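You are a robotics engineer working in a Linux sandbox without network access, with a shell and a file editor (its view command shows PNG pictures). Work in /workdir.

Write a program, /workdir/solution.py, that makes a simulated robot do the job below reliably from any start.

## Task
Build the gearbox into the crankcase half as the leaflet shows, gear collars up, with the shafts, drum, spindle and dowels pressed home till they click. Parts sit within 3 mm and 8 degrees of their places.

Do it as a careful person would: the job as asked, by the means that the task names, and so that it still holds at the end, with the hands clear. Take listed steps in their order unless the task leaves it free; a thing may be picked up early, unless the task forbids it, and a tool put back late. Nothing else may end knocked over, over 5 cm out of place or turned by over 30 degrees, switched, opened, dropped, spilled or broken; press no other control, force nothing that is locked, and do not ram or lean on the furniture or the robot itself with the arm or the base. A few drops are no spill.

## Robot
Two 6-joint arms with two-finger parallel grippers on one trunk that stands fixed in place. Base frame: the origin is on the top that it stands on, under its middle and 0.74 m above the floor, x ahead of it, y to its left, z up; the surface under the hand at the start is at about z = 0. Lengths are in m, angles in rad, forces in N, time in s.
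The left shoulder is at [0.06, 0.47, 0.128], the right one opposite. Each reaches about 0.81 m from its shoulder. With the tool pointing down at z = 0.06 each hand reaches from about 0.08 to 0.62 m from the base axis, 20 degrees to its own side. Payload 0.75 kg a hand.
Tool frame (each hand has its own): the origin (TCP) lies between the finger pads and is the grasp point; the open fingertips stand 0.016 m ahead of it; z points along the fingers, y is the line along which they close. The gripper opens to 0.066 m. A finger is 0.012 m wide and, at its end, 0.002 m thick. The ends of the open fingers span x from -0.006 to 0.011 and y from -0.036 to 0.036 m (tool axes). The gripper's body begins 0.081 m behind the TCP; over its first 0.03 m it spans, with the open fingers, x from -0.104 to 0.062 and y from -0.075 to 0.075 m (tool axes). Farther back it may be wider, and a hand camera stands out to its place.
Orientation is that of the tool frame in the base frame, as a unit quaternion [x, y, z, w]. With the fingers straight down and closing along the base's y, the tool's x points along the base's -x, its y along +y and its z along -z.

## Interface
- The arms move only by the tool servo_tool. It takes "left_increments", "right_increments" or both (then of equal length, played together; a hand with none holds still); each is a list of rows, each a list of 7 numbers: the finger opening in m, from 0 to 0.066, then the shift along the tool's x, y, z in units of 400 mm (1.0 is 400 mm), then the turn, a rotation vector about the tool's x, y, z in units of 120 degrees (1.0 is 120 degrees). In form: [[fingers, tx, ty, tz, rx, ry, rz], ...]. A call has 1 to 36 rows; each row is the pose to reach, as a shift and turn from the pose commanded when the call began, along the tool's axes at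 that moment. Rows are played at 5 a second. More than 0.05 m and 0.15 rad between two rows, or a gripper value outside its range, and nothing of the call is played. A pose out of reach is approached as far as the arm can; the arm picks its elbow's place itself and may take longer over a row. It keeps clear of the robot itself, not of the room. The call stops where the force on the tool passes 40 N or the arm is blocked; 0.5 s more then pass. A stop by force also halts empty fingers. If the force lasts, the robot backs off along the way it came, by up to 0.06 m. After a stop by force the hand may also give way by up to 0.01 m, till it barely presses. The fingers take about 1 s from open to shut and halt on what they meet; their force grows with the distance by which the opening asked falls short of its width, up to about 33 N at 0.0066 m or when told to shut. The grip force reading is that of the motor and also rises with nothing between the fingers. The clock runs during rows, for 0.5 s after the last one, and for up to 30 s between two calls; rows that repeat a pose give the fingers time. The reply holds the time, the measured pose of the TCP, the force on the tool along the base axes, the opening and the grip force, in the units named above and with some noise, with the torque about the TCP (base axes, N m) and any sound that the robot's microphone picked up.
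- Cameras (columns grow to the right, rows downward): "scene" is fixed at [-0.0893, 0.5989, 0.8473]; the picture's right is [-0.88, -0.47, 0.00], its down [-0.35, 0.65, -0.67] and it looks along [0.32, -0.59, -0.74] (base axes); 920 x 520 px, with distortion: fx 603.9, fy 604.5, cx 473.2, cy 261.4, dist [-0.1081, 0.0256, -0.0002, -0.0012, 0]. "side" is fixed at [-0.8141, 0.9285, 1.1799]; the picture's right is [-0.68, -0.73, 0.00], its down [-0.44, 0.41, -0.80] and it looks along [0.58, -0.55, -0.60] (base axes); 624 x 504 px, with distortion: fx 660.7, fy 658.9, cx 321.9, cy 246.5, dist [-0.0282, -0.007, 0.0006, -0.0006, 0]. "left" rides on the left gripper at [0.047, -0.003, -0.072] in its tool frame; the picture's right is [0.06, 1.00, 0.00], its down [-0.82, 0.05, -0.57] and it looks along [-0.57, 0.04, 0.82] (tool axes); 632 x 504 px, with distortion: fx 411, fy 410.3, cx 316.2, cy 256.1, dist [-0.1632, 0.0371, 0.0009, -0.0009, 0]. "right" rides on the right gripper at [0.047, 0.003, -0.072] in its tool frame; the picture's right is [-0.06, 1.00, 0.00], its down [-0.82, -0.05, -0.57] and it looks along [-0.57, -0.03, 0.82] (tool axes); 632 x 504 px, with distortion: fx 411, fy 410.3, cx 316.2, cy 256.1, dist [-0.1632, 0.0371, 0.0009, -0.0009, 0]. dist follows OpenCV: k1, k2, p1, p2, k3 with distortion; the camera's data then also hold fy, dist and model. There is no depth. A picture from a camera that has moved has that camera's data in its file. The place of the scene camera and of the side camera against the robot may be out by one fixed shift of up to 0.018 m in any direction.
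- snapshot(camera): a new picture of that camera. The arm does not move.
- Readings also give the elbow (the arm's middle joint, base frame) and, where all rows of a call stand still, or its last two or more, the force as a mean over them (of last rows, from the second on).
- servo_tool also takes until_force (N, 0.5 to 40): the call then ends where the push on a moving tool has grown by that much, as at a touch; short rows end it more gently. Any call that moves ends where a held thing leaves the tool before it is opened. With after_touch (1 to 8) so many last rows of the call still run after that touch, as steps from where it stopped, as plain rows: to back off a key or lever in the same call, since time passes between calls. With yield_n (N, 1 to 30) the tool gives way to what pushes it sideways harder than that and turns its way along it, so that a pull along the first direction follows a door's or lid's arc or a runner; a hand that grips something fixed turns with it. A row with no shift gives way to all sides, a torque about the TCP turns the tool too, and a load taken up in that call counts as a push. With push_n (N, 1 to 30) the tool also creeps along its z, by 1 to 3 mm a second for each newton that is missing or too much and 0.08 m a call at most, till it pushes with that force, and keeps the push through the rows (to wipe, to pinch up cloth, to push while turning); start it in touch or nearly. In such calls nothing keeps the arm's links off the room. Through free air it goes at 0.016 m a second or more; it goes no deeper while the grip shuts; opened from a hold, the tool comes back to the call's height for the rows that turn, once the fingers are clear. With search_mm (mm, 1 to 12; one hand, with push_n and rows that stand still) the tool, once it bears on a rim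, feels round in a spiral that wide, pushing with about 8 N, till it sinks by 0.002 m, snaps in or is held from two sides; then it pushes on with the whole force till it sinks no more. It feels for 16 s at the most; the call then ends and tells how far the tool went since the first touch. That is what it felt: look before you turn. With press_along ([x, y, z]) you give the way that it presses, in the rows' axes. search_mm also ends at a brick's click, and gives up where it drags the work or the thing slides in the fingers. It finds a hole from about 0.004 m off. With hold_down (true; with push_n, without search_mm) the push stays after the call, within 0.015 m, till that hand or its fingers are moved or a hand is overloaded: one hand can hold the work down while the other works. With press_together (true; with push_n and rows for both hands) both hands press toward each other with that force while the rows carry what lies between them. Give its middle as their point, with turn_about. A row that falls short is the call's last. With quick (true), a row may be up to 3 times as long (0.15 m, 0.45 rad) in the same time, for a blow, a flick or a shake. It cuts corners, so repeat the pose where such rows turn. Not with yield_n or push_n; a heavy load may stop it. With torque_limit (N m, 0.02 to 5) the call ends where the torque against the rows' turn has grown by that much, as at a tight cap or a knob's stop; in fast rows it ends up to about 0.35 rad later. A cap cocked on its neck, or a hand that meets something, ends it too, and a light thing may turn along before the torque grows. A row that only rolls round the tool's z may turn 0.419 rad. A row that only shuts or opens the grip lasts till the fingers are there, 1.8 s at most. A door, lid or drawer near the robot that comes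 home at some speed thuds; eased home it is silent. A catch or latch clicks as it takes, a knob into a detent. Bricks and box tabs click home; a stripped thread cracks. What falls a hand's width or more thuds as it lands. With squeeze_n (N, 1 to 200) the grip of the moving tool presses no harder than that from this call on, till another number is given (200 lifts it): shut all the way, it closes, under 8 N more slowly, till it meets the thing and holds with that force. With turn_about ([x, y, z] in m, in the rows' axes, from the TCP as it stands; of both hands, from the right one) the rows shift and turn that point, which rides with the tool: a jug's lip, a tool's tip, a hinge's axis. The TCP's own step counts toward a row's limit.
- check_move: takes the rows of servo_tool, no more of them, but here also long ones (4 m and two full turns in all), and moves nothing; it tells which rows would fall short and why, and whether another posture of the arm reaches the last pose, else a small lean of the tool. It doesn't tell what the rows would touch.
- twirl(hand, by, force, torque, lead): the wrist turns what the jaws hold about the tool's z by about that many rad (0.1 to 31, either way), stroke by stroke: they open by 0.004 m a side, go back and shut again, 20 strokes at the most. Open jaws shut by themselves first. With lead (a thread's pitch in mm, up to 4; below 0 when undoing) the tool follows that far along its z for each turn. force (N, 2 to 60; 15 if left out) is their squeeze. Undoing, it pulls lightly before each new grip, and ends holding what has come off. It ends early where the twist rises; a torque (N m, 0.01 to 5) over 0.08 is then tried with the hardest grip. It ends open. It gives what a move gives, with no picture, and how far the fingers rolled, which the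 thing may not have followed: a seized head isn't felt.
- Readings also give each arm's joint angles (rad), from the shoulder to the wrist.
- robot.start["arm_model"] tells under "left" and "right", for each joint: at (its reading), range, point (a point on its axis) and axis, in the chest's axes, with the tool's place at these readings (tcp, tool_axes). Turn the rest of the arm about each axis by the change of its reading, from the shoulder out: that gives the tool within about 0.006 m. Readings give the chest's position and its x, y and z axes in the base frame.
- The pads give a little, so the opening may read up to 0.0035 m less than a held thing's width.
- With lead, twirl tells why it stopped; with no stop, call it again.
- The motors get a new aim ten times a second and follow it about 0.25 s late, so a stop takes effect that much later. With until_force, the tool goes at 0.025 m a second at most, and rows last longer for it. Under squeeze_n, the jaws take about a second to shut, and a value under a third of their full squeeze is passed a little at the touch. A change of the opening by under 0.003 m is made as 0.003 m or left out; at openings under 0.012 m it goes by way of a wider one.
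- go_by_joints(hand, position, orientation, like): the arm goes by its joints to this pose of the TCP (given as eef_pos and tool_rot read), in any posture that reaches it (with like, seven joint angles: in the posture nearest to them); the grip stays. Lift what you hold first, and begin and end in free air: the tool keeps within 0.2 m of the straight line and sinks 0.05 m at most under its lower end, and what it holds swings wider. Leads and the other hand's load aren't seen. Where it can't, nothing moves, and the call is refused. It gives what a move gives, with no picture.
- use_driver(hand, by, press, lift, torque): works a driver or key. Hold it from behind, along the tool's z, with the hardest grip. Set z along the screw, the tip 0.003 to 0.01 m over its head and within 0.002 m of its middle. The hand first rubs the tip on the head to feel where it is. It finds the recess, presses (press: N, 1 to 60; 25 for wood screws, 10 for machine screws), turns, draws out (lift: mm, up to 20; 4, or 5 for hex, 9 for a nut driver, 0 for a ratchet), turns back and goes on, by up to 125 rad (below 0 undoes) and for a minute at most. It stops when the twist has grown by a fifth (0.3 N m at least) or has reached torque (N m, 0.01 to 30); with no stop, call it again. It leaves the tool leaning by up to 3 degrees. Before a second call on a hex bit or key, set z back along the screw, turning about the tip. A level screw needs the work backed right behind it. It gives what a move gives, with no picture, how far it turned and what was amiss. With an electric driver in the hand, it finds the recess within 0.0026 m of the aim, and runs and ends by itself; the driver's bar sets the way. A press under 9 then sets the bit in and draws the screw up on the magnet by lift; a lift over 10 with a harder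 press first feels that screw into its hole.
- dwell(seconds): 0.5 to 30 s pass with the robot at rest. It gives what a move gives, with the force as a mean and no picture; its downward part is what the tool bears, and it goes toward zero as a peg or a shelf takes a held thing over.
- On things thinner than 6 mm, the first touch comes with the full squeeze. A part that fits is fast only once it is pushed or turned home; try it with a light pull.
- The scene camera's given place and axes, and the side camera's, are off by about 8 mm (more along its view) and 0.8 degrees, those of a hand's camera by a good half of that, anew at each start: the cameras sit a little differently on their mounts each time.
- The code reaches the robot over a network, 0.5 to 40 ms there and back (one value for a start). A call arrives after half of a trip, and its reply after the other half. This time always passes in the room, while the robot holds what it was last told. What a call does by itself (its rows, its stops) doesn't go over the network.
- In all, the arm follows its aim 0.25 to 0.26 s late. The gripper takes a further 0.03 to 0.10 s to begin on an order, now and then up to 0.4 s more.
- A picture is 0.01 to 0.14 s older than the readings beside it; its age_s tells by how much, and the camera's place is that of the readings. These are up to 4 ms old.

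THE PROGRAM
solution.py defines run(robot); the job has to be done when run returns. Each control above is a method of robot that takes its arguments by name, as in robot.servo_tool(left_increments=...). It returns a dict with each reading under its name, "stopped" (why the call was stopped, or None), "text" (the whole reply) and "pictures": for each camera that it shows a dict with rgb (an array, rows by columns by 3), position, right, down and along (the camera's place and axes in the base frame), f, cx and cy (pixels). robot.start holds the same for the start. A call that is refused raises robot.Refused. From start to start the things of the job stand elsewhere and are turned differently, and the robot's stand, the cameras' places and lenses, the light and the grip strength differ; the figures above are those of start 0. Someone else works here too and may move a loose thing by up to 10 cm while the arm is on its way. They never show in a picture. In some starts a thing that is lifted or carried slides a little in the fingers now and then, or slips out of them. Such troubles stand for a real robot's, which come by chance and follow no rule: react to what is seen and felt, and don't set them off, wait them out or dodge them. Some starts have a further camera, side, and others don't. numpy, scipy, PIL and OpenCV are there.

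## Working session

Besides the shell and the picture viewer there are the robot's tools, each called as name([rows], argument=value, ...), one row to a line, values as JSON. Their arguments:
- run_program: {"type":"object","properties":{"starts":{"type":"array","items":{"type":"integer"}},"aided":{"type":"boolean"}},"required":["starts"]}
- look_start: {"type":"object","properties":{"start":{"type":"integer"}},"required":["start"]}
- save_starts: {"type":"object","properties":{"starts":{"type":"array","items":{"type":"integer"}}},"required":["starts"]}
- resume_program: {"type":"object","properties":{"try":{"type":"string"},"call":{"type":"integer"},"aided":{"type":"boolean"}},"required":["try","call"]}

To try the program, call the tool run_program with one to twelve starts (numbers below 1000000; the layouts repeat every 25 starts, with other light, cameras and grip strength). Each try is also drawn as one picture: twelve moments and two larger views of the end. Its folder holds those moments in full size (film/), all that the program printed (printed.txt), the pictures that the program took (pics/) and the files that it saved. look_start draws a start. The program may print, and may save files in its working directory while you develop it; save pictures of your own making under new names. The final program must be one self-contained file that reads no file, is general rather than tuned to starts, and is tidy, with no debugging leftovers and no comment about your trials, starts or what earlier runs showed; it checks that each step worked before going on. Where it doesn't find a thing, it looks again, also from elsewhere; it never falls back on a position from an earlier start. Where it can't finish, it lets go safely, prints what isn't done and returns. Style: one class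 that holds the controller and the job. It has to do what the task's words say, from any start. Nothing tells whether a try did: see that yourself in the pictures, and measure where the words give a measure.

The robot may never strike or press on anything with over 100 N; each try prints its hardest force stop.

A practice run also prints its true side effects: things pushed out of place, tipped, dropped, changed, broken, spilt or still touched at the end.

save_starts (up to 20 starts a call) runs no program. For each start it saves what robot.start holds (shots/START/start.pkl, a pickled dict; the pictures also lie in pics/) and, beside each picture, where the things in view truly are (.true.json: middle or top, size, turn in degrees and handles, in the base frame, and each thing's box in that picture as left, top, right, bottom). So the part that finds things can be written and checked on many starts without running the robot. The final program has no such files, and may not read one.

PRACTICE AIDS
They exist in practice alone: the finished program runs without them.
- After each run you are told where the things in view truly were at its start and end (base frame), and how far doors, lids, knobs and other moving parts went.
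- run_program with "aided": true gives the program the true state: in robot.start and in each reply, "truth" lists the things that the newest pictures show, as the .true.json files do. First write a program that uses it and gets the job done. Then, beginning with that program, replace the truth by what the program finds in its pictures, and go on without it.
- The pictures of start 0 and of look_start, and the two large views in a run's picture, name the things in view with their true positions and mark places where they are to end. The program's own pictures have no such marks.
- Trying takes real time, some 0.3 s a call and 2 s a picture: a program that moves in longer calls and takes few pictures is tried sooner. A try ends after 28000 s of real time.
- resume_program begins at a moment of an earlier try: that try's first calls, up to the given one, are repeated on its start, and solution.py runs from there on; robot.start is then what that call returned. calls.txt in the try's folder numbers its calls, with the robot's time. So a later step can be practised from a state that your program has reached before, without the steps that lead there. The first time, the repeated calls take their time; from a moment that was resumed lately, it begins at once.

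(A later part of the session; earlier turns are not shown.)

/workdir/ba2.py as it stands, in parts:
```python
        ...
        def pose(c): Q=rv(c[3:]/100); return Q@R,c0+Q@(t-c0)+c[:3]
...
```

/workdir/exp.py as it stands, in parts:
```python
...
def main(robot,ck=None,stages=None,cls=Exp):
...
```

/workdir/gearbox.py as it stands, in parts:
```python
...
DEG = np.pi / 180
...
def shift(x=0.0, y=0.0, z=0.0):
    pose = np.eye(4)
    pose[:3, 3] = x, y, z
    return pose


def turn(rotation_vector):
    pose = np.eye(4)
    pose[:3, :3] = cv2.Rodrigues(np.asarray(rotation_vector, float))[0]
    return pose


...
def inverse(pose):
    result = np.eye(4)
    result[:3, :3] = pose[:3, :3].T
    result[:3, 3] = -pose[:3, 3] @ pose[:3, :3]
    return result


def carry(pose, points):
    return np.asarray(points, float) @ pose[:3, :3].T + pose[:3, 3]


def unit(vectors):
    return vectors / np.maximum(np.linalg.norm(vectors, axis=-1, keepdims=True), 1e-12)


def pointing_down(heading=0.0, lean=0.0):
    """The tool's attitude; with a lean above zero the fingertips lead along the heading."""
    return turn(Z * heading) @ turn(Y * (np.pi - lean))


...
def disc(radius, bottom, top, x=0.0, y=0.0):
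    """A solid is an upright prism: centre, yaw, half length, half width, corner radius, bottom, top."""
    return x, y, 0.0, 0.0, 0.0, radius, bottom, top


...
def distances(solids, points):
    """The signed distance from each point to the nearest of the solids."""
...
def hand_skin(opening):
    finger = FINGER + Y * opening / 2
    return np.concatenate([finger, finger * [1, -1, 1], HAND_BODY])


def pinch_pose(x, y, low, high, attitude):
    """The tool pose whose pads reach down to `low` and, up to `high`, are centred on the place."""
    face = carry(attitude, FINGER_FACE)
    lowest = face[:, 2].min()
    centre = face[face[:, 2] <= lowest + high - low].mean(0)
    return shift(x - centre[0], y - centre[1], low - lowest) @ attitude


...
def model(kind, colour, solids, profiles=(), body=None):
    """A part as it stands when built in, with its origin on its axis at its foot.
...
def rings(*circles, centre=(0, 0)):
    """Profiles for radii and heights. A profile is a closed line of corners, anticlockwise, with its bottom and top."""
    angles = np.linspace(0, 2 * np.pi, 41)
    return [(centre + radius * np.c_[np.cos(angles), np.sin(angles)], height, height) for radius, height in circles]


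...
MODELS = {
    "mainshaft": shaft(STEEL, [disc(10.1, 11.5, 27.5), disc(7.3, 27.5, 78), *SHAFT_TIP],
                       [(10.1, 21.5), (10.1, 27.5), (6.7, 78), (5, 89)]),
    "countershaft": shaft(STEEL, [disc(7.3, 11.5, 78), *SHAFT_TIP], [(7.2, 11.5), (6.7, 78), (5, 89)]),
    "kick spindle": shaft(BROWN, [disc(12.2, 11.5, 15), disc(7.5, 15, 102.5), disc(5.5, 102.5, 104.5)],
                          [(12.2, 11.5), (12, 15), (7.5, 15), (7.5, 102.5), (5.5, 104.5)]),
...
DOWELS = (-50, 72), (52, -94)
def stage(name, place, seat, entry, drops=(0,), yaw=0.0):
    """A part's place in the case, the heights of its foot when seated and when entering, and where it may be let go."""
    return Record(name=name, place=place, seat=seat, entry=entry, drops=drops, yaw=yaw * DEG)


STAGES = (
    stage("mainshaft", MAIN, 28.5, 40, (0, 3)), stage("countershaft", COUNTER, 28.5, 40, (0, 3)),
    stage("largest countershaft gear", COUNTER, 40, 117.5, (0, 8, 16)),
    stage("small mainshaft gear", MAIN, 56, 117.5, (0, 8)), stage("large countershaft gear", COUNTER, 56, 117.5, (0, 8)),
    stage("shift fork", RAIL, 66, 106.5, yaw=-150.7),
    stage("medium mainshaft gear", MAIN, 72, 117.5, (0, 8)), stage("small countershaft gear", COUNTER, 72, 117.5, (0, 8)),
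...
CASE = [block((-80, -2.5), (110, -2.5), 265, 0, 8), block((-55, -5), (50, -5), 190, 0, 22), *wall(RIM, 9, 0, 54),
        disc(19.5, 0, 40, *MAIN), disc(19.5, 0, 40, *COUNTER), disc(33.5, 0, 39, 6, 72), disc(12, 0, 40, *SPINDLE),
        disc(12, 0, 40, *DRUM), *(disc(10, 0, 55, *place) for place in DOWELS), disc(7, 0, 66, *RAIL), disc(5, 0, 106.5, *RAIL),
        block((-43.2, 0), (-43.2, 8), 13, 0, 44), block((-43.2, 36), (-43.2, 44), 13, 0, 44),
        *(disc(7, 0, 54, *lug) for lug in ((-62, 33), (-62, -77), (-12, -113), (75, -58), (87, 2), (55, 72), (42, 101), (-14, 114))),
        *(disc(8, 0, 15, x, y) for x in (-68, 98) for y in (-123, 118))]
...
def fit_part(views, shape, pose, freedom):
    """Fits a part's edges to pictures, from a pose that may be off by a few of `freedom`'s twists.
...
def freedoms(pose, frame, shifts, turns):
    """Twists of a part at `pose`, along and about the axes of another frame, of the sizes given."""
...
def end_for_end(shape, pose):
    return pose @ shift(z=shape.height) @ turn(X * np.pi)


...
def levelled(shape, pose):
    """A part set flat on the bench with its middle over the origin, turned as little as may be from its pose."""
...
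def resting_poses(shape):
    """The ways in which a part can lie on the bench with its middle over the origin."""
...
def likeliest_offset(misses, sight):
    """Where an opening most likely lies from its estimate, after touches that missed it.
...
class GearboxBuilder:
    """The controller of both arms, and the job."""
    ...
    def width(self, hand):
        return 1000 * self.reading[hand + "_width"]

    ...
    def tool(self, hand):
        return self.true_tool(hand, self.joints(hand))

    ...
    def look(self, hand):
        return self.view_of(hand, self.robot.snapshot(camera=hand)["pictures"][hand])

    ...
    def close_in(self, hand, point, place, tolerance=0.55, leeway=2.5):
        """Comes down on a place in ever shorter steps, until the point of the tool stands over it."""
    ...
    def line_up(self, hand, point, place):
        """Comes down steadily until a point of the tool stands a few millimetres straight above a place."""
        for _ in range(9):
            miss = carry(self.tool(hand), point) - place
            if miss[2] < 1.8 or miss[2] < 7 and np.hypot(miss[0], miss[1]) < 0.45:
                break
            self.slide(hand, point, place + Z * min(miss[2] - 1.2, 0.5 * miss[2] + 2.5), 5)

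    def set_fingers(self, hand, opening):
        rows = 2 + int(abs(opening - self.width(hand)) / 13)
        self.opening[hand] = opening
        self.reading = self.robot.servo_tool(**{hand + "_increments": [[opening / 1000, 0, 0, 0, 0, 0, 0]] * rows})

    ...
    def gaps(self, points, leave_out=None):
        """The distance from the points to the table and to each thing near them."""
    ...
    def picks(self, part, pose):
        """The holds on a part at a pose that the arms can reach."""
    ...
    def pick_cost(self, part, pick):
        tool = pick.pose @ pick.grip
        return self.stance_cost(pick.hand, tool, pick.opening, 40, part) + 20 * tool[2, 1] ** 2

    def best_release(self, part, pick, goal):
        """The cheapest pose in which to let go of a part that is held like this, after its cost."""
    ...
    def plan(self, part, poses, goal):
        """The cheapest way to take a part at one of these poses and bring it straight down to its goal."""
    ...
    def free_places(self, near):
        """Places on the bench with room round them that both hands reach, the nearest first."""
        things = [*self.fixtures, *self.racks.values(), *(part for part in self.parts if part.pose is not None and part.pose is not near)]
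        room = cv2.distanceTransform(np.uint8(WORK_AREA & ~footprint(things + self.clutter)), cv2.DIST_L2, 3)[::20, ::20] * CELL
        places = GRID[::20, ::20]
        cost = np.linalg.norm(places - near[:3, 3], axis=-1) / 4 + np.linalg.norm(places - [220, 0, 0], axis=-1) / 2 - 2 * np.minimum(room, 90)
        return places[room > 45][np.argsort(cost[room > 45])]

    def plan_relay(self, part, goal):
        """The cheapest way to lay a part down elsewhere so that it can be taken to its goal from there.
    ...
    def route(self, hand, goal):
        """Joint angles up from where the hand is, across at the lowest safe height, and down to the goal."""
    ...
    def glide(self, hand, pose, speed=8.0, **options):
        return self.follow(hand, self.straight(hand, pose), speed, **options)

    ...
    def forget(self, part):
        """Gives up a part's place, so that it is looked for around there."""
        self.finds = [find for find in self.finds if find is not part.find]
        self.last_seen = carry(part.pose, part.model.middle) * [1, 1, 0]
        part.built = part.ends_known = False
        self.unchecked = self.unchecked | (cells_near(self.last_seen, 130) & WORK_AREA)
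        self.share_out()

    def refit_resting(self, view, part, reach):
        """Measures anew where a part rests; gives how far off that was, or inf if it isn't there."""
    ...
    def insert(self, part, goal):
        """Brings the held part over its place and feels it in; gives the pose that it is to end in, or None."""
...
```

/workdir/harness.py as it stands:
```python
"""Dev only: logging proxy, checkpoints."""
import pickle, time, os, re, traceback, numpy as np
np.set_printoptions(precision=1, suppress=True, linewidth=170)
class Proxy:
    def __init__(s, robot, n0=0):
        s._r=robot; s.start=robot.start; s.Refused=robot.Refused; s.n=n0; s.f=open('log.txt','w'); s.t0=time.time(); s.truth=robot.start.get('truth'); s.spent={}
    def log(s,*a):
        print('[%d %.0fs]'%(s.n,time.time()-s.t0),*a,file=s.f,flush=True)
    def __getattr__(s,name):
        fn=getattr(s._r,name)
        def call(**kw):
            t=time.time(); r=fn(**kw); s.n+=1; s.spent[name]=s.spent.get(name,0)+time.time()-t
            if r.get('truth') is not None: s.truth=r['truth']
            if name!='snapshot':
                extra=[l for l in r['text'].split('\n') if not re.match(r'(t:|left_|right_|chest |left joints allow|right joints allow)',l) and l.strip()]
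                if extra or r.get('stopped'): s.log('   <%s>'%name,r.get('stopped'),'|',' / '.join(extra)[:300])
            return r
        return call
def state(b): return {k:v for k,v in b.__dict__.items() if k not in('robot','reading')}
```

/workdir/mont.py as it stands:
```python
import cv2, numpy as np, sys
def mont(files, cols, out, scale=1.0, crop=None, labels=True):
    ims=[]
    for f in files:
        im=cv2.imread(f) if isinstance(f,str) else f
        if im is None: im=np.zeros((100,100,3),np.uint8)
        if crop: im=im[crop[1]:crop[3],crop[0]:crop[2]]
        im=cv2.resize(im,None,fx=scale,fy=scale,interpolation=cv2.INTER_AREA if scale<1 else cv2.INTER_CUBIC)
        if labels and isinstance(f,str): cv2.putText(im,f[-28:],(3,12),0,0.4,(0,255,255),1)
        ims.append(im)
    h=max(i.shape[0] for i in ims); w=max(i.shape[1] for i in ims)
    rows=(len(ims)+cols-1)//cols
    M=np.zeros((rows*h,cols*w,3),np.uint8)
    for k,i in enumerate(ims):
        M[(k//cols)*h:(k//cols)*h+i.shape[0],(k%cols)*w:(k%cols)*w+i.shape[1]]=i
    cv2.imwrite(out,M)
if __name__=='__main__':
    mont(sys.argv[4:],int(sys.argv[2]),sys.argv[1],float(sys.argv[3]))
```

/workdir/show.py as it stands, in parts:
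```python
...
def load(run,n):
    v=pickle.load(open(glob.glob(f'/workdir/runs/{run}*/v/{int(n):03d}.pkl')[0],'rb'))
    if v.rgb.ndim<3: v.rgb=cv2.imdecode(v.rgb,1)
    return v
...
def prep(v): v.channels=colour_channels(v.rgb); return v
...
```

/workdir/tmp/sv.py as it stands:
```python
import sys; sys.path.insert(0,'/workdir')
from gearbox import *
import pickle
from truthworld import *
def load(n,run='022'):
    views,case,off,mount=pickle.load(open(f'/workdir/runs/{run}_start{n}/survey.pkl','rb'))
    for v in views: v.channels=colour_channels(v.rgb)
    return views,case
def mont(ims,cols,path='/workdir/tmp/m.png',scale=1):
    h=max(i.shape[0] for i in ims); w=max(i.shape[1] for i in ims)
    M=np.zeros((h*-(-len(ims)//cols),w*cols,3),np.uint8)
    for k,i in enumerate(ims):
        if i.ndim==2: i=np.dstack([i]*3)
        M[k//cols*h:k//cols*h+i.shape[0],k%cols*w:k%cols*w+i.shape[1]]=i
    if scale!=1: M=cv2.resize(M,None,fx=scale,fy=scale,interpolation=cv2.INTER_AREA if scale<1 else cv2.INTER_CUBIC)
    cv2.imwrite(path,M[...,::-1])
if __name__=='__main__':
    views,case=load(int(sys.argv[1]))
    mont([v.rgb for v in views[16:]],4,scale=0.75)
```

```bash
cd /workdir; cat > lg.sh <<'E'
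#!/bin/bash
# lg.sh RUN START [from] [lines]
awk -v f=${3:-0} '{n=substr($1,2)+0} n>=f' /workdir/runs/$1_start$2/log.txt | grep -v "close_in\|checkpoint\|fingers [1-9]\|stops so far: [0-9]*, the hardest at [0-9]* N$" | cut -c1-${W:-135} | head -${4:-80}
E
chmod +x lg.sh; for s in 13 7 15; do echo "--- $s"; grep "plan\|STAGE\|SLIP\|FORGET\|look_down\|seat\|heard\|stopped\|line_up\| lower" runs/032_start$s/log.txt | grep -v "line_up" | cut -c1-150 | head -60; done
```

```text
--- 13
[62 91s] plan oil strainer [ 452.8 -362.2   33. ] cost 4.1 right (-6, 20) to [335.8 -77.   26.8] 0s
[90 114s]    lower 1 to 25.5 got 43.5 [-0.2 -0.  -0.3] F [1. 6. 8.]
[102 122s]    lower 2 to 25.6 got 41.7 [ 0.8 -0.3 -2.1] F [-0. -0.  6.]
[116 133s]    lower 4 to 25.6 got 26.7 [  1.7  -0.7 -17.1] F [1. 4. 7.]
[119 135s]    seat moved [-0.1  0.1  1.2] rot [0.7 2.  0.1] tilt 2.1 found 0.39  drop 0.1 -> up 0.1
[120 136s] STAGE 16 oil strainer done
[120 139s] plan case dowel [ 192.7 -503.4    5. ] cost 10.5 right (-12, -35) to [328.9 -27.   44.8] 3s
[140 161s]    lower 1 to 47.4 got 54.1 [ 0.7  0.4 -0.5] F [-4. -5.  6.]
[150 170s]    lower 1 to 47.5 got 53.6 [-0.1  0.2 -1.1] F [-3. -4.  5.]
[158 179s]    lower 2 to 47.5 got 54.0 [ 1.2  0.4 -0.7] F [-1. -0.  7.]
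[167 187s]    lower 2 to 47.6 got 54.0 [ 0.7  0.8 -0.8] F [-0. -1.  8.]
[179 196s]    lower 2 to 47.3 got 53.8 [ 0.4  0.3 -0.7] F [-1. -1.  9.]
[189 205s]    lower 1 to 47.3 got 54.2 [-0.4  1.1 -0.4] F [-2. -1.  6.]
[198 212s]    lower 2 to 47.5 got 54.0 [-0.2  1.9 -0.8] F [ 0. -1.  8.]
[208 220s]    lower 1 to 47.4 got 54.1 [ 0.4  0.5 -0.6] F [-4. -4.  4.]
[217 227s]    lower 2 to 47.2 got 54.1 [-0.8  1.3 -0.3] F [ 2. -0.  6.]
[228 236s]    lower 2 to 47.5 got 54.3 [ 0.   0.8 -0.4] F [ 2. -2.  7.]
[239 244s]    lower 2 to 47.4 got 54.1 [-0.6  0.3 -0.6] F [ 1. -0.  5.]
[249 252s]    lower 1 to 47.3 got 54.1 [-0.1  0.9 -0.4] F [-1. -3.  5.]
[261 261s]    lower 1 to 47.6 got 54.1 [ 1.1 -0.3 -0.7] F [-2. -2.  6.]
[271 268s]    lower 2 to 47.7 got 54.2 [ 0.   1.6 -0.7] F [ 1. -1.  8.]
[281 278s]    lower 1 to 3.7 got 4.6 [ 0.7 -0.   0.4] F [-5.  1.  6.]
[284 283s] plan case dowel [ 190.9 -502.1    4.2] cost inf 3s
[284 283s] FORGET case dowel
[286 285s] look_down 224.0 -478.0 250 right missing ['case dowel']
[286 288s] plan case dowel [ 191.1 -502.3    5. ] cost 10.5 right (-11, -35) to [328.9 -27.   44.8] 3s
[309 310s]    lower 1 to 47.0 got 53.6 [-1.1  0.2 -0.7] F [-0. -0.  6.]
[320 318s]    lower 1 to 46.9 got 56.7 [3.  1.4 2.5] F [-0. -1.  2.]
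[329 325s]    lower 2 to 46.6 got 51.9 [ 0.5  0.3 -2. ] F [-0. -4.  8.]
[340 334s]    lower 1 to 46.7 got 52.1 [ 0.5  0.7 -1.8] F [-6. -8.  5.]
[350 341s]    lower 1 to 46.8 got 53.3 [ 0.8  0.4 -0.8] F [-4. -6.  7.]
[361 350s]    lower 2 to 46.7 got 48.5 [ 0.9  0.7 -5.4] F [-4. -4.  3.]
[364 352s]    seat moved [0.  0.1 2.1] rot [-0.1  0.3  0. ] tilt 0.3 found 0.49  drop 4.8 -> up 2.1
[374 361s]    lower 1 to 69.0 got 72.6 [ 0.8  1.3 -1.4] F [1. 2. 3.]
[376 362s]    <servo_tool> None | heard: snap
[379 364s] STAGE 17 case dowel done
[379 370s] plan case dowel [ 357.  -339.9    5. ] cost 7.4 right (179, 30) to [ 430.3 -193.4   44.8] 6s
[402 394s]    lower 2 to 45.3 got 49.0 [ 0.2  0.2 -5.6] F [-3. -0.  2.]
[405 397s]    seat moved [0.1 0.2 1. ] rot [ 0.  -0.3 -0. ] tilt 0.3 found 0.44  drop 4.7 -> up 1.0
[415 407s]    lower 2 to 69.1 got 71.6 [ 1.2  0.8 -2.5] F [3. 2. 8.]
[417 408s]    <servo_tool> None | heard: snap
[420 410s] STAGE 18 case dowel done
--- 7
[64 96s] look_down 450.0 -16.0 250 right missing ['shift drum']
[67 102s] look_down 402.0 118.0 250 left missing ['shift drum']
[70 106s] look_down 302.0 -72.0 250 right missing ['shift drum']
[73 110s] look_down 478.0 432.0 250 left missing ['shift drum']
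[77 116s] look_down 706.0 -276.0 250 right missing ['shift drum']
[81 123s] look_down 690.0 450.0 250 left missing ['shift drum']
[83 126s] look_down 306.0 452.0 250 left missing ['shift drum']
[86 132s] look_down 36.0 -334.0 250 right missing ['shift drum']
[89 135s] look_down 194.0 512.0 250 left missing ['shift drum']
[91 139s] look_down 12.0 112.0 250 left missing ['shift drum']
[93 142s] look_down 296.0 80.0 250 left missing ['shift drum']
[96 146s] look_down 238.0 -382.0 250 right missing ['shift drum']
[100 153s] look_down 724.0 348.0 250 left missing ['shift drum']
[102 156s] look_down 442.0 508.0 250 left missing ['shift drum']
[104 160s] look_down 634.0 490.0 250 left missing ['shift drum']
[106 163s] look_down 636.0 218.0 250 left missing ['shift drum']
[110 171s] look_down 16.0 -84.0 250 right missing ['shift drum']
[110 171s] look_down 10.0 364.0 250 None missing ['shift drum']
[112 174s] look_down 378.0 -2.0 290 right missing ['shift drum']
[115 182s] look_down 384.0 124.0 290 left missing ['shift drum']
[119 190s] look_down 490.0 -84.0 290 right missing ['shift drum']
[123 200s] look_down 534.0 130.0 290 left missing ['shift drum']
[125 203s] look_down 116.0 56.0 290 left missing ['shift drum']
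[125 204s] plan oil strainer [ 465.2 -328.3   33. ] cost 4.4 right (31, 20) to [334.3  20.4  26.9] 0s
[151 227s]    lower 5 to 26.0 got 31.7 [  0.3  -0.4 -12.4] F [-0. -1.  5.]
[154 229s]    seat moved [ 0.   0.1 -0.2] rot [-3.2 -5.  -1.2] tilt 5.6 found 0.42  drop 4.7 -> up -0.1
[155 230s] STAGE 16 oil strainer done
[155 236s] plan case dowel [233.4  47.3   5. ] cost 12.7 left (-29, -20) to [327.4  70.4  44.9] 6s
[176 257s]    lower 2 to 46.0 got 55.4 [ 0.6 -0.8  0.4] F [-1.  2.  8.]
[186 265s]    lower 1 to 45.9 got 56.0 [ 1.8 -1.9  1. ] F [0. 2. 6.]
[198 273s]    lower 1 to 46.1 got 55.8 [-1.2 -1.1  0.6] F [-6.  4.  8.]
[207 280s]    lower 1 to 45.8 got 55.9 [ 2.2 -0.9  1.1] F [-4.  4.  6.]
[218 287s]    lower 1 to 46.0 got 55.8 [ 0.8 -1.2  0.7] F [-2.  1.  8.]
[228 295s]    lower 1 to 46.1 got 55.9 [ 0.4 -1.8  0.8] F [-4.  4.  8.]
[237 301s]    lower 1 to 46.1 got 55.7 [ 0.9 -1.   0.6] F [-5.  4.  6.]
[248 310s]    lower 1 to 46.0 got 55.8 [-0.1 -0.9  0.8] F [-4.  5.  8.]
[257 316s]    lower 2 to 45.8 got 55.9 [-0.5 -1.   1.1] F [-2.  3.  9.]
[269 325s]    lower 1 to 45.8 got 56.0 [-1.  -1.5  1.1] F [-5.  6.  9.]
[278 331s]    lower 1 to 46.0 got 55.8 [ 0.7 -0.7  0.8] F [-5.  4.  5.]
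[289 339s]    lower 1 to 46.1 got 57.0 [ 0.3 -0.8  1.9] F [ 1. -1.  3.]
[298 346s]    lower 2 to 46.0 got 55.8 [ 0.7 -0.6  0.8] F [-2.  4.  7.]
[308 352s]    lower 1 to 46.0 got 57.4 [-0.8  0.1  2.3] F [ 3. -1.  0.]
[317 363s]    lower 1 to 3.1 got 4.4 [ 0.6 -0.7  0.7] F [-2.  5.  2.]
[320 370s] plan case dowel [233.4  46.8   3.6] cost inf 5s
[320 370s] FORGET case dowel
[320 374s] plan case dowel [293.2 238.2   5. ] cost inf 5s
[320 374s] FORGET case dowel
[320 384s] plan case dowel [448.  393.6   5. ] cost 14.0 left (-76, -5) to [203.    8.4   4.9] 9s
[324 393s] FORGET case dowel
[326 394s] look_down 448.0 394.0 250 left missing ['case dowel']
[328 397s] look_down 342.0 340.0 250 left missing ['case dowel']
[330 400s] look_down 376.0 500.0 250 left missing ['case dowel']
[332 404s] look_down 284.0 236.0 250 left missing ['case dowel']
[332 410s] plan case dowel [234.   44.9   5. ] cost 12.7 left (-29, -20) to [327.4  70.4  44.9] 5s
[356 433s]    lower 1 to 45.9 got 55.7 [-0.1 -0.3  0.8] F [-5.  5.  8.]
[368 442s]    lower 1 to 46.1 got 55.7 [-0.8 -1.8  0.5] F [-7.  6. 10.]
[378 449s]    lower 1 to 46.1 got 55.7 [ 0.1 -1.   0.6] F [0. 2. 7.]
[388 457s]    lower 1 to 45.8 got 55.8 [ 1.3 -0.4  0.8] F [-4.  5.  7.]
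[398 464s]    lower 1 to 45.7 got 55.7 [ 0.7 -1.2  0.9] F [-6.  6.  8.]
[411 473s]    lower 1 to 45.7 got 55.7 [ 0.6 -1.3  1. ] F [0. 3. 8.]
--- 15
[64 95s] look_down 446.0 -26.0 250 right missing ['kick pinion']
[67 102s] look_down 448.0 88.0 250 left missing ['kick pinion']
[70 107s] look_down 296.0 -72.0 250 right missing ['kick pinion']
[73 110s] look_down 344.0 126.0 250 left missing ['kick pinion']
[75 114s] look_down 476.0 436.0 250 left missing ['kick pinion']
[79 120s] look_down 706.0 -280.0 250 right missing ['kick pinion']
[83 127s] look_down 688.0 454.0 250 left missing ['kick pinion']
[86 133s] look_down 680.0 262.0 250 left missing ['kick pinion']
[86 134s] plan oil strainer [ 445.9 -285.1   33. ] cost 4.2 right (-21, 20) to [325.1  22.4  26.9] 0s
[109 157s]    lower 1 to 26.4 got 43.7 [ 0.6  1.3 -0.8] F [0. 0. 4.]
[118 165s]    lower 2 to 26.3 got 44.6 [-0.2  1.5  0.2] F [4. 6. 1.]
[131 175s]    lower 3 to 26.2 got 35.6 [ 1.   0.5 -8.7] F [1. 2. 3.]
[134 178s]    seat moved [-0.4 -0.  -1.9] rot [-2.3 -5.7 -1.6] tilt 5.9 found 0.37  drop 8.4 -> up 0.0
[135 179s] STAGE 16 oil strainer done
[135 183s] plan case dowel [ 331.  -169.8    5. ] cost 7.4 right (161, 40) to [316.9  72.2  44.9] 4s
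[156 206s]    lower 3 to 48.3 got 49.1 [-0.8  0.6 -6.3] F [2. 4. 2.]
[159 208s]    seat moved [0.3 0.1 0.9] rot [ 0.1 -0.3  0.1] tilt 0.4 found 0.43  drop 3.7 -> up 0.9
[169 217s]    lower 1 to 69.1 got 74.1 [ 0.4  0.7 -0. ] F [-6. -6.  2.]
[171 218s]    <servo_tool> None | heard: snap
[174 220s] STAGE 17 case dowel done
[174 222s] plan case dowel [536.8  23.7   5. ] cost 10.6 left (-20, 30) to [423.  -91.2  44.9] 2s
[201 248s]    lower 2 to 47.6 got 48.9 [ 1.1  0.8 -5.8] F [-2.  7.  3.]
[204 250s]    seat moved [ 0.1 -0.2  0.5] rot [-0.  -0.2 -0. ] tilt 0.2 found 0.51  drop 4.3 -> up 0.5
[218 262s]    lower 2 to 68.4 got 70.2 [ 0.1 -0.3 -3.1] F [1. 2. 7.]
[225 268s] plan case dowel [423.  -91.2  56.9] cost inf 1s
[225 268s] FORGET case dowel
[225 271s] plan case dowel [504.  245.1   5. ] cost inf 3s
[225 271s] FORGET case dowel
[229 278s] look_down 500.0 248.0 250 left missing ['case dowel']
[229 289s] plan case dowel [369.1 434.7   5. ] cost 11.2 left (1, 5) to [188.   99.7   4.9] 10s
[241 305s]    <servo_tool> stopped in row 8 (left hand): the held thing left the tool; the commanded pose is now the measured one | stopped in row 8 (
[241 305s] SLIPPED case dowel width 0.0 at [358.4 271.5  69.2]
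[242 306s] FORGET case dowel
[244 308s] look_down 340.0 270.0 250 left missing ['case dowel']
[246 311s] look_down 244.0 266.0 250 left missing ['case dowel']
[248 314s] look_down 372.0 366.0 250 left missing ['case dowel']
[251 322s] look_down 404.0 -12.0 250 right missing ['case dowel']
[254 329s] look_down 496.0 142.0 250 left missing ['case dowel']
[254 333s] plan case dowel [390.3 382.4   5. ] cost 7.8 left (14, 40) to [423.  -91.2  44.9] 3s
[258 338s] FORGET case dowel
[260 341s] look_down 390.0 382.0 250 left missing ['case dowel']
[262 345s] look_down 396.0 286.0 250 left missing ['case dowel']
[264 349s] look_down 494.0 402.0 250 left missing ['case dowel']
[266 352s] look_down 198.0 510.0 250 left missing ['case dowel']
[268 354s] look_down 282.0 400.0 250 left missing ['case dowel']
[271 362s] look_down 504.0 -60.0 250 right missing ['case dowel']
[273 364s] look_down 320.0 -60.0 250 right missing ['case dowel']
[276 370s] look_down 310.0 296.0 250 left missing ['case dowel']
[276 376s] plan case dowel [331.7 218.1   5. ] cost inf 5s
[276 376s] FORGET case dowel
[278 379s] look_down 332.0 218.0 250 left missing ['case dowel']
[280 382s] look_down 316.0 126.0 250 left missing ['case dowel']
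[282 386s] look_down 404.0 286.0 250 left missing ['case dowel']
[284 390s] look_down 220.0 218.0 250 left missing ['case dowel']
[287 395s] look_down 20.0 -68.0 250 right missing ['case dowel']
[289 397s] look_down 30.0 -338.0 250 right missing ['case dowel']
[292 401s] look_down 10.0 128.0 250 left missing ['case dowel']
[295 406s] look_down 536.0 -130.0 250 right missing ['case dowel']
[299 414s] look_down 722.0 362.0 250 left missing ['case dowel']
[301 417s] look_down 280.0 316.0 250 left missing ['case dowel']
```

```bash
cd /workdir; cat tmp/det.py; cat > tmp/off.py <<'E'
import sys,pickle,glob,time; sys.path.insert(0,'/workdir')
from gearbox import *
import numpy as np; np.set_printoptions(precision=1,suppress=True,linewidth=170)
def hl(T):
    h=np.arctan2(-T[0,1],T[1,1]); return round(h/DEG),round(np.arctan2(T[0,2]*np.cos(h)+T[1,2]*np.sin(h),-T[2,2])/DEG)
def offline(ck):
    k,n,st=pickle.load(open('/workdir/runs/'+ck,'rb')); b=GearboxBuilder.__new__(GearboxBuilder); b.__dict__.update(st)
    for p in b.parts: p.model=MODELS[p.name]; p.solids=p.model.solids
    return b
E
cd tmp; python - <<'E'
from off import *
b=offline('032_start15/ck18.pkl'); p=b.parts[18]
for hole in (1,0):
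    b.parts[17].pose=None
    p.pose=end_for_end(p.model,b.case@shift(*DOWELS[hole],45)); p.ends_known=True
    ks=b.picks(p,p.pose); print(len(ks))
    cs=sorted(((b.pick_cost(p,k),k.hand,hl(k.pose@k.grip)) for k in ks)); print(cs[:12])
    k=ks[0]; print(b.gaps(carry(k.pose@k.grip,hand_skin(k.opening)),p), hl(k.pose@k.grip))
E
```

```text
from sv import *
import time
from show import overlay
np.set_printoptions(precision=1,suppress=True,linewidth=170)
class Rb: start={'left_width':.066,'right_width':.066}
ims=[]
for n in map(int,sys.argv[1:]):
    views,case=load(n); t=time.time(); b=GearboxBuilder(Rb); b.case=case
    truth=layout_truth(n)
    def err(name,pose):
        c=carry(pose,MODELS[name].middle); ts=[t for t in truth if t['name']==name]
        if not ts: return None
        t=min(ts,key=lambda t:np.linalg.norm(1000*np.array(t['centre'])-c)); return c-1000*np.array(t['centre'])
    b.map_bench(views)
    E=[err(p.name,p.pose) for p in b.parts if p.pose is not None]; m=np.median([e for e in E if e is not None],axis=0)
    print(n,'t %.1f'%(time.time()-t),'offset',m,'finds',len(b.finds),'clutter',len(b.clutter[0].solids) if b.clutter else 0,'unchecked',b.unchecked.sum())
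    for p in b.parts:
        if p.pose is None: print('   missing',p.name); continue
        e=err(p.name,p.pose); sc=sorted([r[0] for r in p.find.readings.values()])[::-1]
        if (e is not None and np.linalg.norm(e-m)>4) or sc[0]<1.05 or (len(sc)>1 and sc[0]-sc[1]<.15) or p.find.readings[p.name][0]<sc[0]: print('  ',p.name,None if e is None else e-m,{k:round(r[0],2) for k,r in p.find.readings.items()})
        if p.model.kind in('drum','dowel'):
            v=best_views(views,carry(p.pose,p.model.middle),40)[0]; im=overlay(v,p.model,[p.pose],size=260,text='%d %.2f'%(n,sc[0]))[...,::-1].copy()
            pts=project(v,carry(p.pose,visible_edges(v,p.model,p.pose,1.)[0])); c=(pts.min(0)+pts.max(0))/2; k=min(4,260/(np.ptp(pts,axis=0).max()+30))
            cv2.circle(im,tuple(((project(v,p.pose[:3,3])-c)*k+130).astype(int)),5,(255,0,0),-1); ims.append(im)
    for f in b.finds:
        if not any(p.find is f for p in b.parts): print('   extra',f.centre,{k:round(r[0],2) for k,r in f.readings.items()})
mont(ims,6)
215
[(np.float64(2.1573157428948044), 'right', (-170, -45)), (np.float64(2.164839062043798), 'right', (10, 45)), (np.float64(2.200423102606722), 'right', (180, -45)), (np.float64(2.206483042659757), 'right', (0, 45)), (np.float64(2.222048944177513), 'right', (110, 45)), (np.float64(2.2296849231151126), 'right', (100, 45)), (np.float64(2.232724061598649), 'right', (-160, -45)), (np.float64(2.2341055915188774), 'right', (120, 45)), (np.float64(2.2344109828098433), 'right', (20, 45)), (np.float64(2.2410412586152333), 'right', (170, -45)), (np.float64(2.2452693406229374), 'right', (90, 45)), (np.float64(2.2487913019175805), 'right', (-10, 45))]
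[ 59.9   5.1 346.5 209.1] (0, 45)
211
[(np.float64(2.2377318127640904), 'left', (-140, 45)), (np.float64(2.2397357241947904), 'left', (-150, 45)), (np.float64(2.2495432448491117), 'left', (-130, 45)), (np.float64(2.262706824549858), 'left', (-120, 45)), (np.float64(2.2800782073595105), 'right', (100, 45)), (np.float64(2.3025210393236692), 'left', (-110, 45)), (np.float64(2.3098890125602156), 'right', (110, 45)), (np.float64(2.3177965076593514), 'right', (90, 45)), (np.float64(2.3322034188829233), 'left', (-100, 45)), (np.float64(2.334483107113738), 'right', (-70, -45)), (np.float64(2.3391727119168255), 'left', (-160, 45)), (np.float64(2.345124329595536), 'left', (60, -45))]
[  9.7  -0.8 242.6  72.1  87.8  23.6  62.2   8.3] (0, -60)
```

```bash
cd /workdir; cat > ed.py <<'E'
"""Dev: small editing helpers."""
class Ed:
    def __init__(s,f='/workdir/gearbox.py'): s.f=f; s.s=open(f).read()
    def rep(s,a,b,n=1):
        assert s.s.count(a)>=1,'missing: '+a
        assert n==0 or s.s.count(a)==1,'ambiguous: '+a
        s.s=s.s.replace(a,b)
    def between(s,a,b,new):
        i=s.s.index(a); j=s.s.index(b,i) if b else len(s.s); s.s=s.s[:i]+new+s.s[j:]
    def save(s): compile(s.s,s.f,'exec'); open(s.f,'w').write(s.s)
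E
python - <<'E'
from ed import Ed
e=Ed()
e.rep('''[disc(5, 0, 24)], rings((3.5, 0), (4.7, 0), (3.5, 24), (4.7, 24)))}''','''[disc(5, 0, 24)], rings((3.4, 0), (4, 0), (5, 1), (5, 23), (4, 24), (3.4, 24)),
                        [disc(5, 1, 23)])}''')
e.rep('''"dowel": [(12 + 8 * axis[2], -5, 4, 10, headings)],''','''"dowel": [(20, -5, 4, 10, headings)],''')
e.rep('''            leans = np.array([-60, -52, -45, 45, 52, 60, 68]) * DEG if axis[2] < 0 else leans
''','')
e.rep("pinch_pose(x, y, z + low, z + high, pointing_down(heading, lean))","pinch_pose(x, y, max(z + low, 0.6), z + high, pointing_down(heading, lean))")
e.rep("10 * max(0.0, 0.6 - sight[2])","25 * max(0.0, 0.6 - sight[2])")
e.between('    def plan_relay(self','    def route(self','''    def plan_relay(self, part, goal):
        """The cheapest way to lay a part down elsewhere so that it can be taken to its goal from there."""
        picks = sorted(((self.pick_cost(part, pick), pick) for pick in self.picks(part, part.pose)), key=lambda option: option[0])
        best, rest = Record(cost=np.inf), levelled(part.model, part.pose)
        for place in self.free_places(part.pose)[:30:2]:
            for angle in np.arange(0, 360, 20) * DEG:
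                stop = Record(pose=shift(*place) @ turn(Z * angle) @ rest, drops=(0.5,), spins=1, entry=None, above=50, known={})
                cost, pick = min(((cost + self.best_release(part, pick, stop)[0], pick) for cost, pick in picks[:10]),
                                 key=lambda option: option[0], default=(np.inf, None))
                if cost < best.cost - 3:
                    cost += self.plan(part, self.either_end(part, stop.pose), goal).cost
                if cost < best.cost - 3:
                    best = Record(**vars(pick), cost=cost, goal=stop)
            if best.cost < 14:
                break
        return best

    def plan_turn_over(self, part, goal):
        """The cheapest way to draw a dowel that is in head first, and lay it so that it can go in the other way round."""
        shape, best = part.model, Record(cost=np.inf)
        hole, swap = Record(**{**vars(goal), "drops": (1,), "known": {}}), end_for_end(shape, np.eye(4))
        for place in self.free_places(part.pose)[:30:2]:
            for angle in np.arange(0, 360, 30) * DEG:
                rest = shift(*place) @ turn(Z * angle) @ resting_poses(shape)[0]
                out = self.plan(part, [rest @ swap], hole)
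                cost = out.cost + (self.plan(part, [rest], goal).cost if out.cost < best.cost else 0)
                if cost < best.cost:
                    pose = shift(z=-1) @ self.best_release(part, out, hole)[1] @ swap
                    best = Record(**{**vars(out), "cost": cost, "pose": pose, "grip": swap @ shift(z=1) @ out.grip,
                                     "goal": Record(pose=rest, entry=None)})
            if best.cost < 22:
                break
        return best

    def either_end(self, part, pose):
        """The poses that a part may have, given that a dowel's two ends look alike."""
        if part.model.kind == "dowel" and not part.ends_known:
            return [pose, end_for_end(part.model, pose)]
        return [pose]

    def plan_stage(self, part, stage):
        goal = Record(pose=self.case @ shift(*stage.place, stage.seat) @ turn(Z * stage.yaw), drops=stage.drops,
                      spins={"fork": 1, "strainer": 2}.get(part.model.kind, 36), entry=stage.entry,
                      above=max(stage.entry + 8, 112), known={})
        if part.pose[2, 2] < -0.7:
            return self.plan_turn_over(part, goal)
        direct = self.plan(part, self.either_end(part, part.pose), goal)
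        if direct.cost > 15 and part.pose[2, 3] < 30 and (part.pose[2, 2] < 0.7 or part.model.kind in ("gear", "fork")):
            relay = self.plan_relay(part, goal)
            if relay.cost + 8 < direct.cost:
                return relay
        return direct

''')
e.rep('''if value > 0.5 * ranked[0][0]]''','''if value >= 0.5 * ranked[0][0]]''')
e.rep('''        there = self.refit_resting(self.look(hand), part, 3.5) < np.inf
        if there:
            self.glide(hand, shift(z=17) @ part.pose @ plan.grip)
            there = self.refit_resting(self.look(hand), part, 1.5) < 4
        if there:
            self.opening[hand] = plan.opening
            there = not self.close_in(hand, pads, carry(part.pose @ plan.grip, pads), 0.7, 1.2)
        if there:
            self.set_fingers(hand, 0)
            there = -4 < self.width(hand) - plan.width < 2
        if not there:
            self.set_fingers(hand, plan.opening)
            self.glide(hand, shift(z=40) @ self.tool(hand))
            self.forget(part)
            return False
''','''        moved = self.refit_resting(self.look(hand), part, 3.5)
        if moved < np.inf:
            self.glide(hand, shift(z=17) @ part.pose @ plan.grip)
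            moved = self.refit_resting(self.look(hand), part, 1.5)
        self.opening[hand] = plan.opening
        if moved < 4 and not self.close_in(hand, pads, carry(part.pose @ plan.grip, pads), 0.7, 1.2):
            self.set_fingers(hand, 0)
        if not -4 < self.width(hand) - plan.width < 2:
            self.set_fingers(hand, plan.opening)
            self.glide(hand, shift(z=40) @ self.tool(hand))
            if moved == np.inf or not self.in_case(part.model, part.pose):
                self.forget(part)
            return False
''')
e.rep('''                inside = distances(CASE[1:], carry(inverse(self.case) @ pose, shape.middle)) < 2
                if score > 0.85 and found > 0.25 and not inside:''','''                if score > 0.85 and found > 0.25 and not self.in_case(shape, pose):''')
e.rep('''    def find_surroundings(self''','''    def in_case(self, shape, pose):
        return distances(CASE[1:], carry(inverse(self.case) @ pose, shape.middle) * [1, 1, 0] + Z * 10) < 2

    def find_surroundings(self''')
e.rep('''            self.line_up(hand, foot, place + likeliest_offset(misses, unit(place - view.camera[:3, 3])))
''','''            self.line_up(hand, foot, place + likeliest_offset(misses, unit(place - view.camera[:3, 3])))
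            start = carry(self.tool(hand), foot)
''')
e.rep("misses.append(carry(self.tool(hand), foot) - place)","misses.append((start + carry(self.tool(hand), foot)) / 2 - place)")
e.save()
E
cd tmp; python - <<'E'
from off import *
b=offline('032_start15/ck18.pkl'); p=b.parts[18]
for hole in (1,0):
    b.parts[17].pose=None
    p.pose=end_for_end(p.model,b.case@shift(*DOWELS[hole],45)); p.ends_known=True
    t=time.time(); k=b.plan_stage(p,STAGES[17+hole]); print(k.cost,k.hand,hl(k.pose@k.grip),hl(k.goal.pose@k.grip),k.goal.pose[:3,3],k.pose[:3,3]-p.pose[:3,3],time.time()-t)
    print(carry(k.goal.pose@k.grip,hand_skin(10))[:,2].min(), carry(k.pose@k.grip,Z*10)-p.pose[:3,3])
E
cd ..; python - <<'E'
from show import *
import gearbox
np.set_printoptions(precision=2,suppress=True)
for run,n in (('029_start82',66),('029_start82',107),('029_start7',73),('026_start7',795),('026_start7',815),('029_start7',83),('029_start7',79),('026_start7',827),('029_start82',116)):
    v=prep(load(run,n)); sh=MODELS['case dowel']; pose=v.fitted
    for _ in range(3): pose,f=fit_part([v],sh,pose,freedoms(pose,shift(*carry(pose,sh.middle)),(1.5,1.5,1.5),(2,2,2)))
    d=carry(pose,sh.middle)-carry(v.fitted,sh.middle); print(run,n,v.tag,'%.2f'%f,'along sight %.2f'%(d@unit(pose[:3,3]-v.camera[:3,3])),'z %.2f'%carry(pose,sh.middle)[2],'y in tool %.2f'%carry(inverse(v.tool)@pose,sh.middle)[1])
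E
```

```text
14.331770283898653 right (-169, -60) (90, 30) [ 200. -112.    5.] [0. 0. 0.] 8.969300985336304
1.2999999999999972 [-6.1 -1.2 -5. ]
15.68575754049111 left (61, -60) (-90, 30) [200. 112.   5.] [ 0.  0. -0.] 10.936354398727417
1.2999999999999972 [ 3.   5.5 -5. ]
029_start82 66 rest 0.57 along sight -0.73 z 3.78 y in tool -2.25
029_start82 107 rest 0.55 along sight -1.98 z 5.27 y in tool -4.15
029_start7 73 rest 0.47 along sight -1.11 z 4.20 y in tool -1.52
026_start7 795 rest 0.63 along sight -1.36 z 5.62 y in tool 0.12
026_start7 815 rest 0.59 along sight 3.31 z 2.26 y in tool 1.15
029_start7 83 held 0.75 along sight -0.90 z 83.14 y in tool -0.41
029_start7 79 held 0.57 along sight -0.93 z 25.65 y in tool -0.35
026_start7 827 held 0.62 along sight 1.00 z 80.89 y in tool -0.34
029_start82 116 held 0.64 along sight -1.76 z 100.53 y in tool -0.49
```

```bash
cd /workdir; cat > solution.py <<'E'
import sys; sys.path.insert(0,'/workdir')
from exp import *
def run(robot): main(robot)
E
df -h /workdir | tail -1; du -sh runs
```

```text
/dev/vda        252G  3.9G   78G   5% /
2.0G	runs
```

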